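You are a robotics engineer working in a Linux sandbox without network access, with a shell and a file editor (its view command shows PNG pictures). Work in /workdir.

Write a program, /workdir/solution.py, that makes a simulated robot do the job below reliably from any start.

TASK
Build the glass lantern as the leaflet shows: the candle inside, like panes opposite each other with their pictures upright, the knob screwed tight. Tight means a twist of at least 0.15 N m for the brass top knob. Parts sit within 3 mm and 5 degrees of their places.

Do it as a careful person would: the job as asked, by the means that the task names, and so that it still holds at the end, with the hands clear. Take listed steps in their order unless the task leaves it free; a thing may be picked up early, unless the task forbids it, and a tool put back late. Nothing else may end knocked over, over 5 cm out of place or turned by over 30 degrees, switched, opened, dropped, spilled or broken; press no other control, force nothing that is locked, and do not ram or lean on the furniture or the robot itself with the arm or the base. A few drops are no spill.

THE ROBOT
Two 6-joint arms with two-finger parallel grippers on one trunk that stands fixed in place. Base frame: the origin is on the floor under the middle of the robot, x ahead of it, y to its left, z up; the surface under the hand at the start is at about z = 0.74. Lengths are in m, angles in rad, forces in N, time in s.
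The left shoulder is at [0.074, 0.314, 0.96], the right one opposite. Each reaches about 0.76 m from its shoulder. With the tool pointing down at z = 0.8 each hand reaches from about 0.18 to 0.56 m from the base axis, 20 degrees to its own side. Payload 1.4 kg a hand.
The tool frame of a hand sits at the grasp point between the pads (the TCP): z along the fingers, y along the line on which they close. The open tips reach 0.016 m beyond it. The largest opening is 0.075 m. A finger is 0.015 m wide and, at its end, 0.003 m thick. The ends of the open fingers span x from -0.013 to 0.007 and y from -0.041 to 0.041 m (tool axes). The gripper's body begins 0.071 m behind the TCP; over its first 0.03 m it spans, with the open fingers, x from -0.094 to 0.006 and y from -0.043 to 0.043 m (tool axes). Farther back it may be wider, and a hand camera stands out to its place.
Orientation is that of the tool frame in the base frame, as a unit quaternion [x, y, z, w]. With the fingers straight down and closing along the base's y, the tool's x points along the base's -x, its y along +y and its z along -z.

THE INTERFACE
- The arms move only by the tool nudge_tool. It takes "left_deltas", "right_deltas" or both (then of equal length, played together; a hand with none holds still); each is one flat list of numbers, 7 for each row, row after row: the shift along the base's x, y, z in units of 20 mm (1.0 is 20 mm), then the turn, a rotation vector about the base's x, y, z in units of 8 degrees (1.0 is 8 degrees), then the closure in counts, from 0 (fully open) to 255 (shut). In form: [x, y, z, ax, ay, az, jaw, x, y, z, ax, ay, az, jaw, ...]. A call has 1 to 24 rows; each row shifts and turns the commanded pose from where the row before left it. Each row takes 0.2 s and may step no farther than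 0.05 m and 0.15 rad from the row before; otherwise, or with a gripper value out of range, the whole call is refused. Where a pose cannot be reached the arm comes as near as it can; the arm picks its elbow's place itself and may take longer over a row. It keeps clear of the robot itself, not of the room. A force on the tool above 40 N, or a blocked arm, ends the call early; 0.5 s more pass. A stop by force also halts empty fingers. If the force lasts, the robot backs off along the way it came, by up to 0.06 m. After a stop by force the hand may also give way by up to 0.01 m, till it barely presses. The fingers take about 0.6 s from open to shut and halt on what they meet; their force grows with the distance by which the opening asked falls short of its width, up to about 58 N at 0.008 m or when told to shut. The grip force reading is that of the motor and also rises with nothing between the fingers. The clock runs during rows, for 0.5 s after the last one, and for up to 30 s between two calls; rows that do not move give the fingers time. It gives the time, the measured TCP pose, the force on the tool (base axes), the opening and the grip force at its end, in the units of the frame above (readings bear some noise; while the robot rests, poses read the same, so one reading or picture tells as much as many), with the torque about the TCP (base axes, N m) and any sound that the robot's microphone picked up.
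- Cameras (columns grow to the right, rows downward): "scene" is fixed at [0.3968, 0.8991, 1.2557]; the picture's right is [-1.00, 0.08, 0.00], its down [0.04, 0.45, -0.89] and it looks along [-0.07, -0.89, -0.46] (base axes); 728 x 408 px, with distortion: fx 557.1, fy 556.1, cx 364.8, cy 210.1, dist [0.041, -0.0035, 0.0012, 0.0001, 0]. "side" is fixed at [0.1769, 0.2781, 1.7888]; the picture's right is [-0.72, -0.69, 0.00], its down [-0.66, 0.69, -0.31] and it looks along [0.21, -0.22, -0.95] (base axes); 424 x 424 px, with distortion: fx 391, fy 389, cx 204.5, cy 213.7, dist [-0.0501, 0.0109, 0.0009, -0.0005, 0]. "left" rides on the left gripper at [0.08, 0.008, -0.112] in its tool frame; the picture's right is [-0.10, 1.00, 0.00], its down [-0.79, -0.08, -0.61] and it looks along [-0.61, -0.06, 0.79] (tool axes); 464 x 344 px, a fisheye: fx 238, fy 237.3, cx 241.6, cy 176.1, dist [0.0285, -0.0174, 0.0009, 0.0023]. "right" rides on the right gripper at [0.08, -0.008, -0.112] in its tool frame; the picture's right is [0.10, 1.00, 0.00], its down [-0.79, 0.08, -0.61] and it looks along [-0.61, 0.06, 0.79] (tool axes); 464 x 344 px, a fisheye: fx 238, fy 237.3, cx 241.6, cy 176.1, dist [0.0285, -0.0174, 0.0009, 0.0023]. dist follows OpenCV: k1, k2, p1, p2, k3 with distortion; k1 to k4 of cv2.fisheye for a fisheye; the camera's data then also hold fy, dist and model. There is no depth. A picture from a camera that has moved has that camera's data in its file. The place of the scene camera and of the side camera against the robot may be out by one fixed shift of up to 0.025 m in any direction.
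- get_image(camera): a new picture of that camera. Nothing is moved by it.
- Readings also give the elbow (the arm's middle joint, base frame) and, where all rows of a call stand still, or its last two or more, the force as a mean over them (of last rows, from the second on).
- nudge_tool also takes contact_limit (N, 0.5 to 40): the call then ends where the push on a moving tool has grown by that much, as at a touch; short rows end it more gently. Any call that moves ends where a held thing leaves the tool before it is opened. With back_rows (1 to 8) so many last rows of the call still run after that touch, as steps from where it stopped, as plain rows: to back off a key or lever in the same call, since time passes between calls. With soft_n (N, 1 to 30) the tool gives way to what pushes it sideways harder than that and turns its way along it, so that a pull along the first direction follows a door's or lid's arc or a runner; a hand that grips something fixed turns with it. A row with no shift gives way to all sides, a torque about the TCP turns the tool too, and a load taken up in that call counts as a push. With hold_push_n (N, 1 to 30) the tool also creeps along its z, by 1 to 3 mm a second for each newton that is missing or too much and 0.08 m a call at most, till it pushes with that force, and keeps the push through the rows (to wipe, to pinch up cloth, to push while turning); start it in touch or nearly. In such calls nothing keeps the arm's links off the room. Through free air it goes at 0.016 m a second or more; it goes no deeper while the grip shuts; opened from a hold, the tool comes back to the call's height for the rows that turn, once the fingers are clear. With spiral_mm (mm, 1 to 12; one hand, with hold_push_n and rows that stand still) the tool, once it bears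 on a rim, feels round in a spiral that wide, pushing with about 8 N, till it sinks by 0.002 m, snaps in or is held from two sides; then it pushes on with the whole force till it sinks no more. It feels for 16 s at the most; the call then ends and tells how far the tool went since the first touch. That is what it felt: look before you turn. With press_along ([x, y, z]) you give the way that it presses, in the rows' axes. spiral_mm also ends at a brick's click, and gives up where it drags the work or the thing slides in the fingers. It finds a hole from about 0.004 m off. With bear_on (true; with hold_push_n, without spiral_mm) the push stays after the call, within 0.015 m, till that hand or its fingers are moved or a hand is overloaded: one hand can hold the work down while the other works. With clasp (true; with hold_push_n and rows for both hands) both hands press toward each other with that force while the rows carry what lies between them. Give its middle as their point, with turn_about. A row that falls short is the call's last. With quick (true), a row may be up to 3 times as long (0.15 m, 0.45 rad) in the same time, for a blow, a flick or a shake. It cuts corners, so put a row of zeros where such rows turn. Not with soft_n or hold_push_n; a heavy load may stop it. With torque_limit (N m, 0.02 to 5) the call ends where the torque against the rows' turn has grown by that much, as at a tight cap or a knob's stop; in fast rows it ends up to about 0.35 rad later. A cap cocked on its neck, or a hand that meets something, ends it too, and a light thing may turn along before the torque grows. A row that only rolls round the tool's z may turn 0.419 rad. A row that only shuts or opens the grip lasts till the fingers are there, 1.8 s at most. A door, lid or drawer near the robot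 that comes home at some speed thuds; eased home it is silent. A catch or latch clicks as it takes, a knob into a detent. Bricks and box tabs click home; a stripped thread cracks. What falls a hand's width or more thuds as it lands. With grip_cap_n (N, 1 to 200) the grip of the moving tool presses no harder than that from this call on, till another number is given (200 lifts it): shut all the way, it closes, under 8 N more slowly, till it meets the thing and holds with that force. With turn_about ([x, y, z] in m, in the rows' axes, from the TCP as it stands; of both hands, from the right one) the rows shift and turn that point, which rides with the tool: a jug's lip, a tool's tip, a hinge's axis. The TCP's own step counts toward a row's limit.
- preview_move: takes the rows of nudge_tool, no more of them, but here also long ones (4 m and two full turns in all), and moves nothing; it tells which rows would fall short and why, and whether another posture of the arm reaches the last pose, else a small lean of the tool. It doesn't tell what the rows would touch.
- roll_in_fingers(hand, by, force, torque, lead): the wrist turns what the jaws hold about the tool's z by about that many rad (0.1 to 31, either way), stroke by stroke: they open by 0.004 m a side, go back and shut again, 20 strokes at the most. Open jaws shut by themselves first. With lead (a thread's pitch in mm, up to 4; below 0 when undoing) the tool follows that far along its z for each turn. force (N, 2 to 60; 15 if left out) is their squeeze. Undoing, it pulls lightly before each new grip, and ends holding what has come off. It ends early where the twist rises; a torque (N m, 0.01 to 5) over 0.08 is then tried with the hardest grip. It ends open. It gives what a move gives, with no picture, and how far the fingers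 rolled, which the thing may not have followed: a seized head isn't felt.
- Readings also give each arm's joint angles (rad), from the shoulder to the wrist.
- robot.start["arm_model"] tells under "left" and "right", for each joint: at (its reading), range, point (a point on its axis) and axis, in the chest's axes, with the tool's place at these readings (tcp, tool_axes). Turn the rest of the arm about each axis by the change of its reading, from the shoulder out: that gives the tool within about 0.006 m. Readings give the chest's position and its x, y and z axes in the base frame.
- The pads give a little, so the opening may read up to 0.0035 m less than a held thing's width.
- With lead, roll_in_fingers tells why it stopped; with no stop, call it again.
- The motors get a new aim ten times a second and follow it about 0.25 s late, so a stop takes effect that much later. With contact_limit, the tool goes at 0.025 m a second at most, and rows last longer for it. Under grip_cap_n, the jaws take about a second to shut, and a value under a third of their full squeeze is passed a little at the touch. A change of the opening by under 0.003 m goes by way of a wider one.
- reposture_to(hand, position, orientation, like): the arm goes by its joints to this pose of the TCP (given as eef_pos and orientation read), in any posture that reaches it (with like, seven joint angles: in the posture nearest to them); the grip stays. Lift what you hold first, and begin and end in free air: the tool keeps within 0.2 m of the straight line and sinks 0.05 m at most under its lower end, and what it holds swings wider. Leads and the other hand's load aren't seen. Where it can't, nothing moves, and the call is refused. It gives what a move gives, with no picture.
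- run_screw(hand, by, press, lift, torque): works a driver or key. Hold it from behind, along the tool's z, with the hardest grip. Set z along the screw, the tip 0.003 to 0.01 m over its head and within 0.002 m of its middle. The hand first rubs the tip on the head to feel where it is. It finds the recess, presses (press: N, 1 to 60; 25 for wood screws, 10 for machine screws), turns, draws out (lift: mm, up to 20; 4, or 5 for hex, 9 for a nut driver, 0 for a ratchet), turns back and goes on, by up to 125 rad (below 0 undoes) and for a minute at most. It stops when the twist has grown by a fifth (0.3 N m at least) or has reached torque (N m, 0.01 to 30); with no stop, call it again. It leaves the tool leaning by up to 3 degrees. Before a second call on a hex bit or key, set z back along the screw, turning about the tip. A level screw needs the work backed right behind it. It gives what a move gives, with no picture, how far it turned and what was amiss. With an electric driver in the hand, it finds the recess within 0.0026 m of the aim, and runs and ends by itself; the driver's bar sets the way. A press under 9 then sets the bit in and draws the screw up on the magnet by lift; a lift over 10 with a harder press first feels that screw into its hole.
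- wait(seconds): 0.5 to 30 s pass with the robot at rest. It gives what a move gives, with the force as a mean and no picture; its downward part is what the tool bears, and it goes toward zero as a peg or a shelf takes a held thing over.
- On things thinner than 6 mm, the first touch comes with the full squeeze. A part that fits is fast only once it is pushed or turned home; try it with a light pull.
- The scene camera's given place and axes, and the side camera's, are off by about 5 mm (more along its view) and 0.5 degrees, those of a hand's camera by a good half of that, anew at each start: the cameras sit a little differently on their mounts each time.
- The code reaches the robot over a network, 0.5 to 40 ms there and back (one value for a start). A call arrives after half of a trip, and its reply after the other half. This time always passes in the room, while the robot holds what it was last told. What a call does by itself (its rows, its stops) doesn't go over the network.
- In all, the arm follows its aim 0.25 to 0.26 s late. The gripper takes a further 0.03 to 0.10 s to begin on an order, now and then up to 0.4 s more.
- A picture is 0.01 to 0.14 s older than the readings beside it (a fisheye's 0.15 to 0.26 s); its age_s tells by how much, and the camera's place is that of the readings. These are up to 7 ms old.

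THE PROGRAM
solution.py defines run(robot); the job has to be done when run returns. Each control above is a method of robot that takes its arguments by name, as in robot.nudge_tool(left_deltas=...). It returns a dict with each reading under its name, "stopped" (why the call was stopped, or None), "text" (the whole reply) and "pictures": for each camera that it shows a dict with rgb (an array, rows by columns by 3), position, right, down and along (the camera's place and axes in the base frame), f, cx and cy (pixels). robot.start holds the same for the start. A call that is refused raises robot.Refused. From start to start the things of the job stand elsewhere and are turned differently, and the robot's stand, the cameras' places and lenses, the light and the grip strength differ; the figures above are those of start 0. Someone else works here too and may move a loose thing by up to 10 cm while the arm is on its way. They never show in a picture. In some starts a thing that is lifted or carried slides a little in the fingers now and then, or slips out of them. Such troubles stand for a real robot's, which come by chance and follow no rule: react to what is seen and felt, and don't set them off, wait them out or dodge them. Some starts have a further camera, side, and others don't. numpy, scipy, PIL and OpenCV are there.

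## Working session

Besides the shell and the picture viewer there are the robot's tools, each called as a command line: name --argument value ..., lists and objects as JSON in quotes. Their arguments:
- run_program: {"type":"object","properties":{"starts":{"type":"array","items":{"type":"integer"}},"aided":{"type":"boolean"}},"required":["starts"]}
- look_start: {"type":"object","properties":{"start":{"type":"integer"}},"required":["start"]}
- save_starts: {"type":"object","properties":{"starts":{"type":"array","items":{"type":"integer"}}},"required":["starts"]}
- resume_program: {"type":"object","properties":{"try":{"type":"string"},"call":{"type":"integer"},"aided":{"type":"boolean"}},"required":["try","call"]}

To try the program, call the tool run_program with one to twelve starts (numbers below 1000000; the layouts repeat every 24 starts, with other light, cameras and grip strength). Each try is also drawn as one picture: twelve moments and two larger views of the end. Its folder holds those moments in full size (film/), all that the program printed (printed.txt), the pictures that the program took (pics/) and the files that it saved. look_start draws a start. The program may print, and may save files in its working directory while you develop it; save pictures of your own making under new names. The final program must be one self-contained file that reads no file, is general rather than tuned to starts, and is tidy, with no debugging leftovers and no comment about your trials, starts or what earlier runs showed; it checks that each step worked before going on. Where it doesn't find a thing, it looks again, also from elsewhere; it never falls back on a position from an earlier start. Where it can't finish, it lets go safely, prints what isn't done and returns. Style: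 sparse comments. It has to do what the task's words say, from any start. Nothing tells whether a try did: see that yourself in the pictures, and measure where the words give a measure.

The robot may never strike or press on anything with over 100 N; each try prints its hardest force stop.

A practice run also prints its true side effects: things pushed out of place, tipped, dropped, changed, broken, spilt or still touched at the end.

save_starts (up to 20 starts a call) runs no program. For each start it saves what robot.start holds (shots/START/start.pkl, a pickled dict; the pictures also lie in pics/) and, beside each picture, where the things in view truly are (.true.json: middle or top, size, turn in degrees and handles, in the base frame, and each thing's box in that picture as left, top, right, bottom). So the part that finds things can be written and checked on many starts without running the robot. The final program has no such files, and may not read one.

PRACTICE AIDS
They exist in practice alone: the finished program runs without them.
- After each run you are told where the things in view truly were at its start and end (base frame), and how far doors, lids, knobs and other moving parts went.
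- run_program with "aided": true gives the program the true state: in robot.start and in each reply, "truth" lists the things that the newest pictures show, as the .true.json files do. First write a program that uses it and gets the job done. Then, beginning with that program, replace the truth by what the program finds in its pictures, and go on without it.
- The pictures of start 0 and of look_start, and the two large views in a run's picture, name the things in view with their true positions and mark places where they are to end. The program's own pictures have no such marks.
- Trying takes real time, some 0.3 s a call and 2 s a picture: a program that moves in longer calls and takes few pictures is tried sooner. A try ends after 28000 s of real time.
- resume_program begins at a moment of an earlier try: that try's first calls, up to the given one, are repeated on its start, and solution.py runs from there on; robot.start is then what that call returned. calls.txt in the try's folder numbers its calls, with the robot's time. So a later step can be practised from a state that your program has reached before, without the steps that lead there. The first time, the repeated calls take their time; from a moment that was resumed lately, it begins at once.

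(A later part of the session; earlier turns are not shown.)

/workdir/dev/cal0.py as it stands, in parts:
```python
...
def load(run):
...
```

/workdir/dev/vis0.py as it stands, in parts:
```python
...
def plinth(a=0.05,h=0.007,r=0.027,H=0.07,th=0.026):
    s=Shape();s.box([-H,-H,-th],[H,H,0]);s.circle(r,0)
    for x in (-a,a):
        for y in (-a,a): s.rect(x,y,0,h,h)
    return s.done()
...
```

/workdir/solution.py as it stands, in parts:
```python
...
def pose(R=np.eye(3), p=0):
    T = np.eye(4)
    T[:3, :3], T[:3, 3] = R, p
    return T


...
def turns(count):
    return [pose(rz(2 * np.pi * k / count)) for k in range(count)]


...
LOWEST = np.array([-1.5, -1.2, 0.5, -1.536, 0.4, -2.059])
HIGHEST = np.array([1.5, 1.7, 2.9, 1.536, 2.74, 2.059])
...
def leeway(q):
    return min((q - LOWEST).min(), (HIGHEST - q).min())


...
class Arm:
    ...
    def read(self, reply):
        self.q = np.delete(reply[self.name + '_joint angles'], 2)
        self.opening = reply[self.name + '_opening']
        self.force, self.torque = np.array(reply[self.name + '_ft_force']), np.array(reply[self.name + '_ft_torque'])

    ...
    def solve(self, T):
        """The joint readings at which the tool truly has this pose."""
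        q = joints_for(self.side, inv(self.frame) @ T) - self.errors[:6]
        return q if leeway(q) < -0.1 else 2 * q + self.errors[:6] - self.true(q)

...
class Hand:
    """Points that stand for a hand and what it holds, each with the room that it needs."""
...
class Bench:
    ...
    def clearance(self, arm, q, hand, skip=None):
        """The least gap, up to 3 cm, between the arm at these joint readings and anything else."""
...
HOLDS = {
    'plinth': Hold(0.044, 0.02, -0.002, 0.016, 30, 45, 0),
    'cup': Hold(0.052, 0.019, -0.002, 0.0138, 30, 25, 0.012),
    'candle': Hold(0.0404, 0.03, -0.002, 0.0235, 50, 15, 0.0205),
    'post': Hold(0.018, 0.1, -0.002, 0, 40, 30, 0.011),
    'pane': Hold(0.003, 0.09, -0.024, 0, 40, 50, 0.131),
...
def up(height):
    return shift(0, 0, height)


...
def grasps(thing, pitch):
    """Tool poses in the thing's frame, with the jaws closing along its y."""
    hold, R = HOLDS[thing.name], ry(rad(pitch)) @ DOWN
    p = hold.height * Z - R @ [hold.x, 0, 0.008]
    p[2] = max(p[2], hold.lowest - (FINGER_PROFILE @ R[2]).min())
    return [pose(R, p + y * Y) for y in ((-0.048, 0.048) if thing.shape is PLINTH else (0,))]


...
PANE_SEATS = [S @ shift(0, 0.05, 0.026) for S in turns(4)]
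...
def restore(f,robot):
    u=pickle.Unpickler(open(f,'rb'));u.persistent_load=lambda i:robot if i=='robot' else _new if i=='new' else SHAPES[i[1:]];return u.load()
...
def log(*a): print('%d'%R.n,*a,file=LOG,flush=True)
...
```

```bash
cd /workdir; cat > /tmp/a.py <<'E'
import os,sys;os.chdir('/tmp');exec(open('/workdir/solution.py').read())
B=restore('/workdir/runs/014_start32/state9.pkl',None);a=B.left;t=B.panes[1];hand=Hand(.019)
np.set_printoptions(precision=2)
for k in(1,2,3):
  print('seat',k)
  for h,x in((.08,-.03),(.09,-.024),(.1,-.016)):
    HOLDS['pane']=HOLDS['pane']._replace(height=h,x=x);o=[]
    for p in(-30,-20,-10,0,10,20,30):
        g=grasps(t,p)[0];r=[]
        for S in turns(2):
            T=B.plinth.pose@PANE_SEATS[k]@S@g;q=a.solve(up(.145)@T);l=min(leeway(q),leeway(a.solve(T)))
            if l>-.1: r.append('%.2f/J%d/%.0f'%(l,1+np.argmin(np.minimum(q-LOWEST,HIGHEST-q)),1e3*B.clearance(a,a.solve(T),hand,t)))
        o.append('%d:%s'%(p,','.join(r)))
    print(h,*o)
E
OMP_NUM_THREADS=1 python /tmp/a.py; python - <<'E'
import pickle
s=pickle.load(open('/workdir/runs/006_start32/log.pkl','rb'))[0][2]
print([ (j['range']) for j in s['arm_model']['left']['joints']] if 'joints' in s['arm_model']['left'] else str(s['arm_model']['left'])[:900])
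E
```

```text
seat 1
0.08 -30:0.29/J4/-4 -20:0.46/J4/-20 -10:0.37/J4/-34 0:0.19/J4/-49 10:0.02/J4/-68 20: 30:
0.09 -30:0.33/J4/-12 -20:0.50/J4/-27 -10:0.33/J4/-41 0:0.15/J4/-56 10:-0.03/J4/-70 20: 30:
0.1 -30:0.39/J4/-20 -20:0.46/J4/-33 -10:0.29/J4/-50 0:0.11/J4/-65 10:-0.07/J4/-69 20: 30:
seat 2
0.08 -30:0.35/J4/-66 -20:-0.05/J4/-66,0.30/J4/-64 -10:0.06/J4/-62,0.23/J4/-64 0:0.16/J4/-65,0.14/J4/-66 10:0.24/J4/-66,0.05/J4/-65 20:0.31/J4/-67,-0.06/J4/-68 30:0.37/J4/-71
0.09 -30:0.31/J4/-64 -20:-0.10/J4/-62,0.25/J4/-66 -10:0.02/J4/-65,0.18/J4/-66 0:0.12/J4/-65,0.10/J4/-67 10:0.20/J4/-66,0.00/J4/-66 20:0.27/J4/-63 30:0.33/J4/-70
0.1 -30:0.27/J4/-65 -20:0.21/J4/-64 -10:-0.02/J4/-66,0.13/J4/-65 0:0.08/J4/-64,0.05/J4/-66 10:0.17/J4/-66,-0.05/J4/-70 20:0.24/J4/-67 30:0.29/J4/-65
seat 3
0.08 -30:0.52/J4/-4 -20:0.52/J4/-18 -10:0.34/J4/-29 0:0.16/J4/-41 10:-0.02/J4/-55 20: 30:
0.09 -30:0.56/J4/-8 -20:0.47/J4/-25 -10:0.29/J4/-38 0:0.12/J4/-47 10:-0.07/J4/-59 20: 30:
0.1 -30:0.60/J4/-12 -20:0.42/J4/-30 -10:0.24/J4/-46 0:0.06/J4/-54 10: 20: 30:
{'at': [-0.28885, 0.21363, 0.0, 1.64689, 1.27688, 1.5783, -0.2885], 'range': [[-2.58309, 3.01942], [-1.53589, 2.05949], [0.0, 0.0], [0.03491, 3.05433], [-1.53589, 1.53589], [0.03491, 3.10669], [-2.05949, 2.05949]], 'point': [[0.06, 0.3, -0.0409], [0.0792, 0.3057, 0.0], [0.0792, 0.3057, 0.0], [0.1328, 0.3216, 0.258], [0.3743, 0.3934, 0.2455], [0.4125, 0.4047, 0.1717], [0.3747, 0.3938, 0.1362]], 'axis': [[0.0, 0.0, -1.0], [-0.2848, 0.9586, 0.0], [0.0, 0.0, 0.0], [-0.2848, 0.9586, 0.0], [-0.2848, 0.9586, 0.0], [0.9586, 0.2848, 0.0043], [-0.0019, -0.0085, 1.0]], 'slides': [False, False, False, False, False, False, False], 'tcp': [0.3309, 0.3949, 0.0052], 'tool_axes': [[-1.0, -0.0003, -0.0019], [-0.0003, 1.0, 0.0085], [0.0019, 0.0085, -1.0]]}
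```

```bash
cd /workdir; ls; wc -l src/*.py dev/*; cat src/a_geom.py src/b_shape.py
```

```text
__pycache__
dev
pics
runs
shots
solution.py
src
start0
v
    193 src/a_geom.py
    174 src/b_shape.py
    207 src/c_view.py
    146 src/d_arm.py
     63 src/e_calib.py
    119 src/f_find.py
    207 src/g_bench.py
    141 src/h_hands.py
    107 src/i_fit.py
    104 src/j_job.py
     22 dev/cal0.py
      6 dev/cal_24.pkl
      3 dev/cal_25.pkl
      1 dev/cal_26.pkl
      0 dev/cal_27.pkl
      0 dev/cal_28.pkl
      1 dev/cal_29.pkl
      1 dev/cal_30.pkl
      1 dev/cal_31.pkl
      3 dev/cal_32.pkl
      2 dev/cal_33.pkl
      6 dev/cal_34.pkl
      4 dev/cal_35.pkl
      1 dev/cfg.json
   9128 dev/col.pkl
     31 dev/col.py
     33 dev/e1.py
     27 dev/e2.py
     46 dev/e3.py
     20 dev/e4.py
     31 dev/fake.py
     25 dev/find1.py
     11 dev/harness.py
     31 dev/kin.py
      3 dev/lg.sh
     50 dev/lib.py
      4 dev/mk.sh
     30 dev/model.py
     33 dev/model2.py
     14 dev/mont.py
     10 dev/mv.py
     17 dev/pfit.py
    119 dev/s1.pkl
    169 dev/s2.pkl
     14 dev/sight.py
      0 dev/states
     17 dev/tr.py
    112 dev/trace.py
    119 dev/vis0.py
     18 dev/x1.py
     32 dev/xbase.py
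  11656 total
"""Builds the glass lantern: cup, candle, posts, panes, roof, cowl and knob."""
import collections
import functools
import itertools

import cv2
import numpy as np
from scipy.spatial import ConvexHull
from scipy.spatial.transform import Rotation

# ---------------------------------------------------------------- geometry

X, Y, Z = np.eye(3)
DOWN = np.diag([-1.0, 1.0, -1.0])
TABLE = 0.74
rad = np.radians
norm = np.linalg.norm


class Trouble(Exception):
    """A step that did not work out."""


def rx(a):
    c, s = np.cos(a), np.sin(a)
    return np.array([[1, 0, 0], [0, c, -s], [0, s, c]])


def ry(a):
    c, s = np.cos(a), np.sin(a)
    return np.array([[c, 0, s], [0, 1, 0], [-s, 0, c]])


def rz(a):
    c, s = np.cos(a), np.sin(a)
    return np.array([[c, -s, 0], [s, c, 0], [0, 0, 1]])


def rot(v):
    return cv2.Rodrigues(np.array(v, float))[0]


def rotvec(R):
    return Rotation.from_matrix(R).as_rotvec()


def skew(v):
    return np.array([[0, -v[2], v[1]], [v[2], 0, -v[0]], [-v[1], v[0], 0]])


def unit(v):
    return v / (norm(v, axis=-1, keepdims=True) + 1e-12)


def pose(R=np.eye(3), p=0):
    T = np.eye(4)
    T[:3, :3], T[:3, 3] = R, p
    return T


def shift(*p):
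    return pose(p=p)


def inv(T):
    return pose(T[:3, :3].T, -T[:3, :3].T @ T[:3, 3])


def apply(T, points):
    return points @ T[:3, :3].T + T[:3, 3]


def twist(x):
    return pose(rot(x[3:]), x[:3])


def untwist(T):
    return np.r_[T[:3, 3], rotvec(T[:3, :3])]


def adjoint(T):
    A = np.zeros((6, 6))
    A[:3, :3] = A[3:, 3:] = T[:3, :3]
    A[:3, 3:] = skew(T[:3, 3]) @ T[:3, :3]
    return A


def blend(A, B, t):
    turn = rotvec(B[:3, :3] @ A[:3, :3].T)
    return pose(rot(t * turn) @ A[:3, :3], A[:3, 3] + t * (B[:3, 3] - A[:3, 3]))


def lean(T):
    return np.arccos(np.clip(T[2, 2], -1, 1))


def heading(T):
    return np.arctan2(T[1, 0] - T[0, 1], T[0, 0] + T[1, 1])


def turns(count):
    return [pose(rz(2 * np.pi * k / count)) for k in range(count)]


def aligned(T, other, folds):
    """T, turned by its own symmetry so that it points most nearly like the other pose."""
    angle, step = heading(inv(T) @ other), 2 * np.pi / folds
    return T @ pose(rz(angle if folds > 4 else step * round(angle / step)))


def corners(lo, hi):
    return np.array(list(itertools.product(*zip(lo, hi))), float)


class Solid:
    """A convex body, kept as its bounding planes."""

    def __init__(self, points):
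        self.points = np.array(points, float)
        planes = np.unique(ConvexHull(self.points).equations.round(6), axis=0)
        self.normals, self.offsets = planes[:, :3], planes[:, 3]
        self.centre = self.points.mean(0)
        self.radius = norm(self.points - self.centre, axis=1).max()

    def distance(self, points):
        return (points @ self.normals.T + self.offsets).max(1)

    def rind(self, step):
        """Points on the edges and faces, about one step apart."""
        rows = [self.points]
        for a, b, c in self.points[ConvexHull(self.points).simplices]:
            n = int(2 * max(norm(a - b), norm(b - c), norm(c - a)) / step) + 1
            rows += [a + (b - a) * i / n + np.outer(np.arange(n + 1 - i), c - a) / n for i in range(n + 1)]
        rows = np.vstack(rows)
        return rows[np.unique(np.round(rows / step), axis=0, return_index=True)[1]]

    def hides(self, points, eye, grow):
        start = points @ self.normals.T + self.offsets - grow
        end = self.normals @ eye + self.offsets - grow
        t = start / (start - end + 1e-12)
        enter = np.where(start > end, t, 0).max(1).clip(0)
        leave = np.where(start < end, t, 1).min(1).clip(None, 1)
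        return enter < leave


# ---------------------------------------------------------------- kinematics

UPPER, FORE, FORE_ANGLE = 0.264, np.hypot(0.245, 0.06), np.arctan2(0.06, 0.245)
WRIST = np.array([0.044, 0, 0.1663])
LOWEST = np.array([-1.5, -1.2, 0.5, -1.536, 0.4, -2.059])
HIGHEST = np.array([1.5, 1.7, 2.9, 1.536, 2.74, 2.059])


def chain(side, q):
    """Joint points, joint axes and tool pose; side is 1 for the left arm, -1 for the right."""
    R = rz(-side * q[0])
    base = np.array([0.06, 0.3 * side, 0.96])
    shoulder = base + 0.02 * R[:, 0]
    elbow = shoulder + R @ ry(q[1]) @ [0, 0, UPPER]
    pitch = elbow + R @ ry(q[1] + q[2] - np.pi / 2) @ [0.245, 0, 0.06]
    P = R @ ry(q[1] + q[2] + q[3] - np.pi)
    wrist = pitch - 0.074 * P[:, 2]
    Q = P @ rx(side * (q[4] - np.pi / 2))
    tool = Q @ rz(side * q[5]) @ DOWN
    axes = np.array([-side * Z, R[:, 1], R[:, 1], R[:, 1], side * P[:, 0], side * Q[:, 2]])
    return np.array([base, shoulder, elbow, pitch, wrist, wrist]), axes, pose(tool, wrist + tool @ WRIST)


def joints_for(side, T):
    """Joint angles for a tool pose; out of reach, the elbow comes out straight."""
    R = T[:3, :3]
    w = T[:3, 3] - R @ WRIST - [0.06, 0.3 * side, 0.96]
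    yaw = np.arctan2(w[1], w[0])
    M = rz(-yaw) @ R @ DOWN
    phi = np.arctan2(M[0, 2], M[2, 2])
    r, z = np.hypot(w[0], w[1]) - 0.02 + 0.074 * np.sin(phi), w[2] + 0.074 * np.cos(phi)
    span = np.hypot(r, z)
    bend = np.arccos(min(1, max(-1, (span ** 2 - UPPER ** 2 - FORE ** 2) / (2 * UPPER * FORE))))
    lift = np.arctan2(r, z) - np.arctan2(FORE * np.sin(bend), UPPER + FORE * np.cos(bend))
    return np.array([-side * yaw, lift, bend + FORE_ANGLE, phi + np.pi - lift - bend - FORE_ANGLE,
                     np.pi / 2 - side * np.arcsin(min(1, max(-1, M[1, 2]))), side * np.arctan2(M[1, 0], M[1, 1])])


def leeway(q):
    return min((q - LOWEST).min(), (HIGHEST - q).min())


def sag_torques(side, q):
    points, axes, tool = chain(side, q)
    places = np.array([points[1:3].mean(0), points[2:4].mean(0), points[4], apply(tool, np.array([-0.04, 0, -0.11]))])
    carried = np.array([[0, 0, 0, 0], [1.4, 1, 0.5, 1], [0, 1, 0.5, 1], [0, 0, 0.5, 1], [0, 0, 0, 1], [0, 0, 0, 1]])
    lever = carried @ places - carried.sum(1)[:, None] * points
    return 9.81 * (axes[:, 1] * lever[:, 0] - axes[:, 0] * lever[:, 1])


# ---------------------------------------------------------------- shapes

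class Shape:
    """Edges, skin and convex bodies of a part, with z along its upright axis."""

    def __init__(self, colour, folds):
        self.colour, self.folds = colour, folds
        self.edges, self.skin = np.zeros((0, 13)), np.zeros((0, 6))
        self.solids, self.cones, self.wells = [], [], []

    def line(self, a, b, face, other=None, step=0.004, sharp=True):
        """An edge between two faces; one that is not sharp shows only as an outline."""
        a, b = np.array(a, float), np.array(b, float)
        count = max(2, round(norm(b - a) / step))
        trim = min(0.0015 / norm(b - a), 0.25)
        rest = np.r_[unit(b - a), face, face if other is None else other, sharp]
        self.edges = np.vstack([self.edges] + [np.r_[a + t * (b - a), rest] for t in np.linspace(trim, 1 - trim, count)])

    def box(self, lo, hi, step=0.004, drawn=True):
        lo, hi = np.array(lo, float), np.array(hi, float)
        self.solids.append(Solid(corners(lo, hi)))
        axes = np.eye(3)
        for i, j, k in ((0, 1, 2), (1, 2, 0), (2, 0, 1)):
            across = [np.linspace(lo[n], hi[n], 2 * max(2, int((hi[n] - lo[n]) / 0.008)) + 1)[1::2] for n in (j, k)]
            for side, level in ((-1, lo[i]), (1, hi[i])):
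                points = [np.r_[level * axes[i] + u * axes[j] + v * axes[k], side * axes[i]] for u, v in itertools.product(*across)]
                self.skin = np.vstack([self.skin, points])
            for a, b in itertools.product((-1, 1), repeat=2) if drawn else ():
                p = (hi if a > 0 else lo) * axes[j] + (hi if b > 0 else lo) * axes[k]
                self.line(p + lo * axes[i], p + hi * axes[i], a * axes[j], b * axes[k], step)

    def opening(self, x, y, z, a, b):
        rim = [(x - a, y - b, z), (x + a, y - b, z), (x + a, y + b, z), (x - a, y + b, z)]
        for i in range(4):
            self.line(rim[i - 1], rim[i], Z, step=0.003)

    def ring(self, r, z, below=(0, 1), above=(0, 1), sharp=True):
        count = int(np.clip(2 * np.pi * r / 0.003, 12, 48))
        rows = [np.r_[R @ [r, 0, z], R @ Y, R @ [below[0], 0, below[1]], R @ [above[0], 0, above[1]], sharp]
                for R in map(rz, np.arange(count) * 2 * np.pi / count)]
        self.edges = np.vstack([self.edges, rows])

    def well(self, r, floor, top):
        self.ring(r, top)
        self.wells.append((top, np.array([np.r_[S[:3, :3] @ [r, 0, floor], S[:3, 1], 0, 0, 0] for S in turns(48)])))

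    def lathe(self, profile, sharp):
        """A convex turned body from (radius, height) pairs; sharp lists the pairs that are creases."""
        profile = np.array(profile, float)
        along = unit(np.diff(profile, axis=0))
        faces = np.vstack([[0, -1], along[:, ::-1] * [1, -1], [0, 1]])
        spokes = [rz(a) for a in np.arange(16) * np.pi / 8]
        self.solids.append(Solid([R @ [r, 0, z] for r, z in profile for R in spokes]))
        for i, (r, z) in enumerate(profile):
            self.ring(r, z, faces[i], faces[i + 1], i in sharp)
        self.cones += [(a, b, n) for a, b, n in zip(profile, profile[1:], faces[1:]) if norm(b - a) > 0.004]
        closed = np.vstack([[0, profile[0, 1]], profile, [0, profile[-1, 1]]])
        for a, b, n in zip(closed, closed[1:], faces):
            count = max(1, round(norm(b - a) / 0.007))
            for r, z in a + np.outer(np.arange(count) + 0.5, b - a) / count:
                self.skin = np.vstack([self.skin] + [np.r_[R @ [r, 0, z], R @ [n[0], 0, n[1]]] for R in spokes])

    def unhidden(self, points, eye):
        return ~np.any([solid.hides(points, eye, -3e-4) for solid in self.solids] + [np.zeros(len(points))], axis=0)

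    def contour(self, eye):
        """Points and directions of the edges that show from the eye, and the way out of the shape at its outline."""
        sight = unit(eye - self.edges[:, :3])
        facing = np.c_[(sight * self.edges[:, 6:9]).sum(1), (sight * self.edges[:, 9:12]).sum(1)]
        outline = facing.min(1) < 0.03
        rows = np.c_[self.edges[:, :6], (self.edges[:, 6:9] + self.edges[:, 9:12]) * outline[:, None]]
        rows = [rows[(facing.max(1) > 0.03) & ((self.edges[:, 12] > 0) | outline)]]
        for a, b, n in self.cones:
            cosine = (n[0] * a[0] - n[1] * (eye[2] - a[1])) / (n[0] * np.hypot(*eye[:2]) + 1e-12)
            for side in (-1, 1) if abs(cosine) < 0.97 else ():
                R = rz(np.arctan2(eye[1], eye[0]) + side * np.arccos(cosine))
                start, span = R @ [a[0], 0, a[1]], R @ [b[0] - a[0], 0, b[1] - a[1]]
                count = round(norm(span) / 0.0025)
                rows += [np.r_[start + span * (k + 0.5) / count, unit(span), R @ [n[0], 0, n[1]]] for k in range(count)]
        rows = np.vstack(rows)
        rows = [rows[self.unhidden(rows[:, :3], eye)]]
        for top, floor in self.wells if eye[2] > 0.05 else ():
            passing = floor[:, :2] + (eye[:2] - floor[:, :2]) * (top - floor[0, 2]) / (eye[2] - floor[0, 2])
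            rows.append(floor[norm(passing, axis=1) < floor[0, 0] - 0.001])
        points, directions, faces = np.hsplit(np.vstack(rows), 3)
        out = unit(np.cross(directions, eye - points))
        out *= np.sign((out * faces).sum(1))[:, None]
        return points, directions, out * self.unhidden(2 * (points + 0.002 * out) - eye, eye)[:, None]

    def surface(self, eye):
        points = self.skin[(unit(eye - self.skin[:, :3]) * self.skin[:, 3:]).sum(1) > 0.3, :3]
        points = points[::len(points) // 250 + 1]
        return points[self.unhidden(points, eye)]

    def hull(self):
        return np.vstack([solid.points for solid in self.solids])

    def rind(self):
        return np.vstack([solid.rind(0.008) for solid in self.solids])

    def bounds(self):
        return self.hull.min(0), self.hull.max(0)

    @property
    def middle(self):
        return np.mean(self.bounds, 0)


def plinth_shape():
    shape = Shape('dark', 4)
    shape.box((-0.07, -0.07, 0.0016), (0.07, 0.07, 0.026))
    shape.well(0.0268, 0.014, 0.026)
    for x, y in itertools.product((-0.05, 0.05), repeat=2):
        shape.opening(x, y, 0.026, 0.0068, 0.0068)
    return shape


def roof_shape():
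    shape = Shape('dark', 4)
    shape.box((-0.067, -0.067, 0.0009), (0.067, 0.067, 0.012))
    shape.box((-0.0199, -0.0199, 0.012), (0.0199, 0.0199, 0.032), step=0.003)
    shape.box((-0.003, -0.003, 0.032), (0.003, 0.003, 0.058), drawn=False)
    for x, y in itertools.product((-0.05, 0.05), repeat=2):
        shape.opening(x, y, 0.012, 0.0068, 0.0068)
    for side in (-0.0312, 0.0312):
        shape.opening(side, 0, 0.012, 0.0032, 0.0146)
        shape.opening(0, side, 0.012, 0.0146, 0.0032)
    return shape


def post_shape():
    shape = Shape('wood', 4)
    half, groove, tenon = 0.0089, 0.0023, 0.0057
    shape.box((-half, -half, 0), (half, half, 0.12), drawn=False)
    for R in map(rz, np.arange(4) * np.pi / 2):
        shape.line(R @ [half, half, 0], R @ [half, half, 0.12], R @ X, R @ Y, step=0.006)
        for side in (-1, 1):
            shape.line(R @ [half, side * groove, 0], R @ [half, side * groove, 0.12], R @ X, step=0.006)
            for z, end in ((0, -Z), (0.12, Z)):
                shape.line(R @ [half, side * groove, z], R @ [half, side * half, z], R @ X, end, step=0.002)
        for z, end in ((-0.0107, -Z), (0.1307, Z)):
            shape.line(R @ [tenon, -0.005, z], R @ [tenon, 0.005, z], R @ X, end, step=0.002, sharp=False)
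    shape.box((-tenon, -tenon, -0.0107), (tenon, tenon, 0.1307), drawn=False)
    return shape


def slab_shape(colour, x, y, foot, top, step):
    shape = Shape(colour, 2)
    shape.box((-x, -y, foot), (x, y, top), step)
    return shape


def round_shape(colour, *pieces):
    shape = Shape(colour, 24)
    for profile, sharp in pieces:
        shape.lathe(profile, sharp)
    return shape


PLINTH, ROOF, POST = plinth_shape(), roof_shape(), post_shape()
RACK, BOARD = (slab_shape('board', 0.135, 0.12, 0.001, top, 0.006) for top in (0.018, 0.012))
PANES = [slab_shape(colour, 0.044, 0.0015, 0, 0.118, 0.004) for colour in ('orange', 'green')]
CANDLE = round_shape('wax', ([(0.0202, 0), (0.0202, 0.0365)], [0, 1]))
KNOB = round_shape('brass', ([(0.0098, 0), (0.0098, 0.0145)], [0]), ([(0.014, 0.0145), (0.014, 0.024), (0.011, 0.0275)], [0]))
COWL = round_shape('copper', ([(0.0279, 0), (0.0279, 0.0098), (0.008, 0.016)], [0, 1]))
COWL.ring(0.0035, 0.016)
CUP = round_shape('brass', ([(0.026, 0), (0.026, 0.024)], [1]))
CUP.edges = CUP.edges[CUP.edges[:, 2] > 0]  # the mirroring wall hides its foot
CUP.well(0.0228, 0.0035, 0.024)wc: dev/states: Is a directory
```

```bash
cd /workdir; cat src/c_view.py
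```

```text
# ---------------------------------------------------------------- pictures

# Ranges of hue (degrees), saturation and brightness, as logarithms against the table's colour.
COLOURS = {
    'dark': [((-10, 37), (0.09, 0.5), (-2.6, -0.45)), ((-10, 55), (0.09, 0.7), (-2.6, -1.2))],
    'wood': [((44, 58), (0.33, 0.58), (-1.5, -0.25)), ((42, 58), (0.33, 0.7), (-2.0, -0.9))],
    'board': [((48, 80), (0.19, 0.32), (-0.7, 0.5))],
    'copper': [((29, 50), (0.5, 1.1), (-1.6, 0.4))],
    'brass': [((62, 90), (0.42, 2.0), (-1.8, 0.6))],
    'wax': [((35, 100), (0.035, 0.16), (-0.1, 0.7)), ((48, 100), (0.05, 0.18), (-0.6, 0.7))],
    'orange': [((-20, 47), (0.48, 1.2), (-1.4, 0.1)), ((-50, 45), (0.12, 1.2), (-2.4, -0.9))],
    'green': [((92, 230), (0.12, 1.0), (-1.4, 0.1)), ((75, 260), (0.06, 1.0), (-2.4, -0.8))],
    'table': [((-180, 360), (-1, 0.035), (-0.6, 0.3))],
}


def within(value, limits, soft):
    return np.clip(np.minimum(value - limits[0], limits[1] - value) / soft + 1, 0, 1)


def chroma(rgb):
    level = np.log(cv2.GaussianBlur(rgb.astype(np.float32), (0, 0), 0.7) + 12)
    return level[..., :2] - level[..., 1:], level[..., 1]


def hidden(points, eye, things, blockers=()):
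    """Which points the things, or further (solids, pose, growth) triples, hide from the eye."""
    result, rays = np.zeros(len(points), bool), unit(points - eye)
    for solids, T, grow in list(blockers) + [(thing.shape.solids, thing.pose, 5e-4) for thing in things]:
        back = inv(T)
        for solid in solids:
            towards = apply(T, solid.centre) - eye
            near = ~result & (rays @ towards > np.sqrt(max(0, towards @ towards - (solid.radius + 2 * grow) ** 2)) - 1e-9)
            near |= norm(towards) < solid.radius + 2 * grow
            if near.any():
                result[near] |= solid.hides(apply(back, points[near]), apply(back, eye), grow)
    return result


class View:
    """A hand camera's picture, with the camera's pose in the base frame."""

    def __init__(self, picture, arm):
        self.rgb, self.arm, self.q, self.opening = picture['rgb'], arm, arm.q, arm.opening
        self.focal, self.centre = np.array([picture['f'], picture['fy']]), np.array([picture['cx'], picture['cy']])
        self.dist = np.r_[np.array(picture['dist'])[::-1], 1]
        self.masks, self.other_hand = {}, hand_solids(arm.other.tool(), arm.other.opening, own=False)
        self.place()

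    def place(self):
        self.tool = self.arm.tool(self.q)
        self.pose = self.tool @ twist(self.arm.errors[12:18]) @ self.arm.mount
        self.eye = self.pose[:3, 3]
        self.blockers = hand_solids(self.tool, self.opening, own=True) + self.other_hand

    def light(self):
        return cv2.GaussianBlur(((self.rgb / 128) ** 2.1 * 128).astype(np.float32), (0, 0), 0.6)

    def tones(self):
        cast, level = chroma(self.rgb)
        cast = (cast - self.arm.tint) * (self.rgb.min(2) < 245)[..., None]
        saturation = norm(cast, axis=2)
        table = level[(saturation < 0.02) & (level > np.log(120))]
        level = level - (np.percentile(table, 65) if len(table) > 2000 else np.log(200))
        clipped = (self.rgb[..., 0] > 249) & (level < cast[..., 1] - 0.03)
        saturation[clipped] = np.maximum(saturation[clipped], 0.22)
        return np.degrees(np.arctan2(cast[..., 1], cast[..., 0]) + 1.5) % 360 - np.degrees(1.5), saturation, level

    def mask(self, colour):
        """How well each pixel fits the colour, from 0 to 1."""
        if colour not in self.masks:
            hue, saturation, level = self.tones
            fits = [within(hue, a, 5) * within(saturation, b, 0.015 + 0.1 * saturation) * within(level, c, 0.2) for a, b, c in COLOURS[colour]]
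            self.masks[colour] = mask = np.max(fits, 0).astype(np.float32)
            if colour in ('brass', 'copper', 'orange', 'green'):  # highlights and pictures belong to them
                outlines = cv2.findContours((mask > 0.5).astype(np.uint8), cv2.RETR_EXTERNAL, cv2.CHAIN_APPROX_SIMPLE)[0]
                cv2.drawContours(mask, outlines, -1, 1.0, cv2.FILLED)
        return self.masks[colour]

    def project(self, points):
        p = (points - self.eye) @ self.pose[:3, :3]
        r = np.hypot(p[..., 0], p[..., 1]) + 1e-12
        angle = np.arctan2(r, p[..., 2])
        bent = angle * np.polyval(self.dist, np.minimum(angle ** 2, 2.0))
        return p[..., :2] * (bent / r)[..., None] * self.focal + self.centre

    def sees(self, points, others=()):
        """Which points lie in the picture and are hidden neither by the hand nor by the other things."""
        size = np.array(self.rgb.shape[1::-1])
        off = self.project(points) - size / 2
        seen = (abs(off) < size / 2 - 4).all(1) & (norm(off, axis=1) < 245)
        seen[seen] = ~hidden(points[seen], self.eye, others, self.blockers)
        return seen

    @staticmethod
    def sample(image, uv, mode=cv2.INTER_LINEAR):
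        uv = uv.astype(np.float32)
        return cv2.remap(image, uv[..., 0], uv[..., 1], mode, borderMode=cv2.BORDER_REPLICATE)

    def edge_near(self, uv, normals, reach, colour, outline):
        """Offset along each (outward) normal to the most likely edge, and how much that edge counts."""
        steps = np.arange(-int(reach) - 4, int(reach) + 4.01, 0.5)
        line = uv[:, None] + steps[None, :, None] * normals[:, None]
        along = normals[:, None, ::-1] * [1, -1]
        profile = sum(self.sample(self.light, line + a * along, cv2.INTER_CUBIC) for a in (-1, 0, 1)) / 3
        slope = norm(profile[:, 4:-2] - profile[:, 2:-4], axis=2)
        before, here, after = slope[:, :-2], slope[:, 1:-1], slope[:, 2:]
        offset = steps[4:-4] + 0.25 * (before - after) / np.minimum(before - 2 * here + after, -1e-6)
        strength = here / np.sqrt(profile[:, 4:-4].mean(2).clip(0) + 25)
        strength = np.minimum(strength, 1.5) * (here > before) * (here >= after) * (strength > 0.25)
        if colour:
            fits = self.sample(self.mask(colour), line)
            inner, outer = np.maximum(fits[:, :-8], fits[:, 2:-6]), fits[:, 8:]
            strength *= (0.15 + 0.85 * inner) * np.where(outline[:, None], 1 - 0.6 * outer, 0.1 + 0.9 * outer)
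        best = np.arange(len(uv)), (strength * np.exp(-0.5 * (offset / reach) ** 2)).argmax(1)
        return np.where(strength[best] > 0, offset[best], 0), np.minimum(strength[best], 1)

    def edge_terms(self, shape, T, reach, others, start):
        """Edge offsets in pixels, their weights and their slopes against a twist of T; the others hide it as at its start."""
        points, directions, out = shape.contour(apply(inv(T), self.eye))
        seen = self.sees(apply(T, points)) & (out.any(1) | (reach < 4) | (shape.colour is None))
        seen[seen] = ~hidden(apply(start, points[seen]), self.eye, others)
        points, directions, out = points[seen], directions[seen], out[seen]
        if len(points) < 12:
            return np.zeros(0), np.zeros(0), np.zeros((0, 6))
        uv = self.project(apply(T, points))
        slopes = np.stack([self.project(apply(T, points + 1e-5 * axis)) - uv for axis in np.eye(3)], 2) / 1e-5
        normals = unit(np.einsum('nij,nj->ni', slopes, directions)[:, ::-1] * [1, -1])
        slopes = np.einsum('ni,nij->nj', normals, slopes)
        sign = np.where((slopes * out).sum(1) < 0, -1, 1)[:, None]
        colour = None if shape in PANES and reach < 2.5 else shape.colour  # their rims are grey
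        found = self.edge_near(uv, normals * sign, reach, colour, out.any(1))
        return *found, sign * np.c_[slopes, np.cross(points, slopes)]

    def fill(self, shape, T, shifts, others=()):
        """For each shift of the shape: how well its colour fills it and stops at its outline, and how much of it shows."""
        eye = apply(inv(T), self.eye)
        skin, (points, _, out) = shape.surface(eye), shape.contour(eye)
        halo = (points + out * 3 * norm(eye) / self.focal[0])[out.any(1)]
        parts = []
        for points in (skin[::len(skin) // 50 + 1], halo[::len(halo) // 40 + 1]):
            points = apply(T, points) + shifts[:, None]
            seen = self.sees(points.reshape(-1, 3), others).reshape(points.shape[:2])
            fits = self.sample(self.mask(shape.colour), self.project(points))
            parts += [(fits * seen).sum(1) / (seen.sum(1) + 1e-6), seen.mean(1)]
        return parts[0] - 0.7 * parts[2], np.minimum(parts[1], parts[3])


def table_tint(views):
    """The table's colour cast in one camera: the commonest nearly grey cast on the table's plane."""
    spots, casts = np.array(list(itertools.product(np.arange(0.3, 0.62, 0.01), np.arange(-0.6, 0.6, 0.01), [TABLE]))), []
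    for view in views:
        u, v = view.project(spots[view.sees(spots)]).astype(int).T
        casts.append(chroma(view.rgb)[0][v, u][(view.rgb[v, u].max(1) < 250) & (view.rgb[v, u].min(1) > 90)])
    casts, tint = np.vstack(casts), np.array([-0.02, 0.05])
    for width in (0.08, 0.05, 0.03, 0.02):
        tint = np.median(np.vstack([tint, casts[norm(casts - tint, axis=1) < width]]), 0)
    return tint


class Link:
    """An unknown pose, held to its start within the given spread."""

    def __init__(self, start, spread=(1e-7,) * 6, seed=None):
        self.start, self.spread, self.pose = start, np.array(spread), start if seed is None else seed


def adjust(sights, reach):
    """Fits links to edges. A sight is a view, a shape, the links whose product is its pose, and what may hide it.

    Gives each sight's match and count of edge points, and the information gained on the links."""
    links = list(dict.fromkeys(link for sight in sights for link in sight[2]))
    prior = np.diag(np.concatenate([link.spread for link in links]) ** -2)
    for width in [w for w in (12, 8, 6, 5, 4, 4, 2.5, 2, 1.5, 1, 1) if w <= reach]:
        terms = []
        for k, (view, shape, factors, others) in enumerate(sights):
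            T, start = (functools.reduce(np.matmul, poses) for poses in zip(*[(link.pose, link.start) for link in factors]))
            offset, strength, slopes = view.edge_terms(shape, T, width, others, start)
            J, tail = np.zeros((len(offset), len(links), 6)), np.eye(4)
            for link in factors[::-1]:
                J[:, links.index(link)], tail = slopes @ adjoint(inv(tail)), link.pose @ tail
            weight = strength * min(1, 80 / (strength.sum() + 1e-9)) / 0.4 ** 2
            terms.append((offset, strength, weight, J.reshape(len(offset), len(prior)), np.full(len(offset), k)))
        offset, strength, weight, J, owner = map(np.concatenate, zip(*terms))
        away, step = np.concatenate([untwist(inv(link.start) @ link.pose) for link in links]), np.zeros(len(prior))
        for _ in range(3):
            trust = weight / (1 + ((offset - J @ step) / (0.45 * width)) ** 2)
            info = J.T @ (J * trust[:, None])
            step = np.linalg.solve(info + prior, J.T @ (trust * offset) - prior @ away)
        for link, part in zip(links, step.reshape(-1, 6)):
            link.pose = link.pose @ twist(part)
    hits = np.minimum(2.5 * strength, 1) * np.exp(-0.5 * ((offset - J @ step) / 0.7) ** 2)
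    counts = np.bincount(owner, minlength=len(sights))
    return np.bincount(owner, hits, len(sights)) / np.maximum(counts, 1), counts, info


class Fit:
    """One shape's pose fitted to the edges in some views."""

    def __init__(self, views, shape, start, spread, reach=4, others=(), seed=None):
        link = Link(start, spread, seed)
        matches, counts, self.info = adjust([(view, shape, [link], others) for view in views], reach)
        self.pose, self.count, self.match = link.pose, counts.sum(), matches @ counts / max(counts.sum(), 1)
```

```bash
cd /workdir; cat src/d_arm.py
```

```text
# ---------------------------------------------------------------- arms

# Sections of a finger: z, the far end of its x, and its inner and outer y.
FINGER = [[(0.016, -0.011, 0, 0.003), (-0.0085, -0.025, 0, 0.0065)],
          [(-0.0085, -0.025, 0, 0.0065), (-0.023, -0.035, 0, 0.012), (-0.05, -0.053, 0, 0.023), (-0.066, -0.066, 0, 0.023)],
          [(0.008, -0.015, 0.002, 0.004), (-0.023, -0.048, 0.002, 0.009)],
          [(-0.023, -0.048, 0.002, 0.009), (-0.046, -0.094, 0.002, 0.016), (-0.066, -0.094, 0.002, 0.023)]]
FINGERS = {side: [Solid([(x, side * y, z) for z, far, *ys in part for x in (far, 0.007) for y in ys]) for part in FINGER] for side in (-1, 1)}
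BODY = Solid(corners((-0.094, -0.046, -0.16), (0.01, 0.046, -0.066)))
CAMERA = Solid(corners((0.06, -0.03, -0.145), (0.11, 0.03, -0.1)))
FULL_OPENING = 0.075

# What the motors do not read: joint offsets, sag per N m, the camera's twist about the TCP, the whole arm's twist.
USUAL_ERRORS = np.array([0, 0, 0, 0, 0, 0, 0, 1.1, -0.5, 10, 19, 25, 0, 0, 0, 0, -2.5, 0, 0, 0, 2, 0, -19, 0]) * 1e-3
ERROR_SPREAD = np.array([8, 9, 7, 50, 30, 40, 1, 0.4, 0.5, 5, 6, 20, 0.5, 0.6, 0.5, 4, 3.5, 10, 1.2, 1.5, 1, 2.5, 3.5, 1]) * 1e-3


FINGER_RIND = {side: np.vstack([part.rind(step) for part, step in zip(FINGERS[side], (0.005, 0.012, 0.007, 0.01))]) for side in (-1, 1)}
HAND_RIND = np.vstack([BODY.rind(0.016), CAMERA.rind(0.014)])


def hand_solids(tool, opening, own):
    """What a hand hides from its own camera, or from the other one."""
    fingers = [(FINGERS[side][:2 if own else 4], tool @ shift(0, side * opening / 2, 0), 8e-4 if own else 0.003) for side in (-1, 1)]
    return fingers + [([BODY] if own else [BODY, CAMERA], tool, 0.006)]


def finger_outline(opening):
    shape = Shape(None, 1)
    strokes = [((7.5, 2.5, 11), (7.5, 5.7, -7.5), 8), ((7.5, 10.7, -23), (7.5, 19.8, -45), 8), ((7.5, 22.5, -53), (7.5, 22.3, -64), 4),
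               ((-13.1, 0, 8), (-37.9, 0, -30), 14), ((7.5, 0.8, 12.9), (7.5, 2.2, 12.9), 2)]
    for side, (a, b, count) in itertools.product((-1, 1), strokes):
        a, b = ((np.array(p) / 1000 + opening / 2 * Y) * [1, side, 1] for p in (a, b))
        shape.line(a, b, X, step=norm(a - b) / count)
    return shape


class Arm:
    """One arm: its calibration, its motions in true poses, and its camera."""

    def __init__(self, robot, name):
        self.robot, self.name, self.side = robot, name, 1 if name == 'left' else -1
        self.set_errors(USUAL_ERRORS)
        self.read(robot.start)
        self.aim, self.bias, self.parked = self.q, np.zeros(6), False
        self.jaw, self.held, self.grip, self.match, self.tint = FULL_OPENING, None, None, 0, np.zeros(2)
        self.other = None
        self.lens = picture = robot.start['pictures'][name]
        axes = Rotation.from_matrix(np.c_[picture['right'], picture['down'], picture['along']]).as_matrix()
        self.mount = inv(chain(self.side, self.q)[2]) @ pose(axes, picture['position'])

    def read(self, reply):
        self.q = np.delete(reply[self.name + '_joint angles'], 2)
        self.opening = reply[self.name + '_opening']
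        self.force, self.torque = np.array(reply[self.name + '_ft_force']), np.array(reply[self.name + '_ft_torque'])

    def set_errors(self, errors):
        self.errors, self.middle = errors, np.array([0.33, 0.3 * self.side, 0.88])
        self.home = joints_for(self.side, pose(DOWN, self.middle)) + errors[:6]
        self.frame = shift(*self.middle) @ twist(errors[18:]) @ shift(*-chain(self.side, self.home)[2][:3, 3])

    def true(self, q):
        return q + self.errors[:6] + self.errors[6:12] * sag_torques(self.side, q)

    def tool(self, q=None):
        return self.frame @ chain(self.side, self.true(self.q if q is None else q))[2]

    def solve(self, T):
        """The joint readings at which the tool truly has this pose."""
        q = joints_for(self.side, inv(self.frame) @ T) - self.errors[:6]
        return q if leeway(q) < -0.1 else 2 * q + self.errors[:6] - self.true(q)

    def send(self, aims, **options):
        """Runs through joint aims; tells whether all of them were carried out."""
        closure = float(np.clip(255 * (1 - self.jaw / FULL_OPENING), 0, 255))
        for first in range(0, len(aims), 24):
            rows, last = [], chain(self.side, self.aim)[2]
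            for self.aim in aims[first:first + 24]:
                T = chain(self.side, self.aim)[2]
                rows += [*(T - last)[:3, 3] / 0.02, *rotvec(T[:3, :3] @ last[:3, :3].T) / rad(8), closure]
                last = T
            reply = self.robot.nudge_tool(**{self.name + '_deltas': [float(v) for v in rows]}, **options)
            self.read(reply)
            if self.held:
                self.held.pose = self.tool() @ self.grip
            if reply['stopped'] or 'out of reach' in reply['text']:
                self.aim = self.q
                return False
        return True

    def follow(self, path, loaded=False, rest=1, **options):
        """Follows joint readings, making up for how far the arm trails; in contact (loaded), as it last did in free air."""
        if not loaded:
            self.bias = self.aim - self.q
        aims = [np.clip(q + self.bias, LOWEST, HIGHEST) for q in path]
        return self.send(aims + aims[-1:] * rest, **options)

    def commanded(self):
        return self.tool(self.aim - self.bias)

    def line(self, A, B, step):
        turn = norm(rotvec(A[:3, :3].T @ B[:3, :3]))
        count = int(max(norm((B - A)[:3, 3]) / step, turn / min(0.1, 6 * step))) + 1
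        solved = [self.solve(blend(A, B, (k + 1) / count)) for k in range(count)]
        if min(map(leeway, solved)) < -0.03:
            raise Trouble('a straight move is out of reach')
        return solved

    def slide(self, T, step=0.01, loaded=False, **options):
        return self.follow(self.line(self.commanded() if loaded else self.tool(), T, step), loaded, **options)

    def settle(self, T, within=0.001, tip=np.zeros(3)):
        """Corrects until a point of the tool lies where this pose has it; the height matters less."""
        for _ in range(8):
            off = apply(self.tool(), tip) - apply(T, tip)
            if norm(off[:2]) < within and abs(off[2]) < within + 0.001:
                break
            self.slide(T)

    def set_jaw(self, opening, **options):
        self.jaw = opening
        self.send([self.aim] * 3, **options)

    def look(self):
        return View(self.robot.get_image(camera=self.name)['pictures'][self.name], self)

    def foresee(self, q):
        """The view that the camera would have at these joint readings, with the jaws open."""
        view = View(self.lens, self)
        view.q, view.opening = q, self.opening if self.held else FULL_OPENING
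        view.place()
        return view

    def find_fingers(self, views):
        """Corrects the camera's place on the hand by where the fingers show."""
        offsets = []
        for view in views:
            view.blockers, shape = [], finger_outline(view.opening)
            fits = [Fit([view], shape, view.tool, [0.003] * 3 + [1e-5] * 3, 6, seed=view.tool @ shift(x, y, 0))
                    for x in (-0.004, 0, 0.004) for y in (-0.002, 0.002)]
            offsets.append((inv(view.tool) @ max(fits, key=lambda fit: fit.match).pose)[:3, 3])
        self.mount = shift(*-np.median(offsets, 0)) @ self.mount
        for view in views:
            view.place()
```

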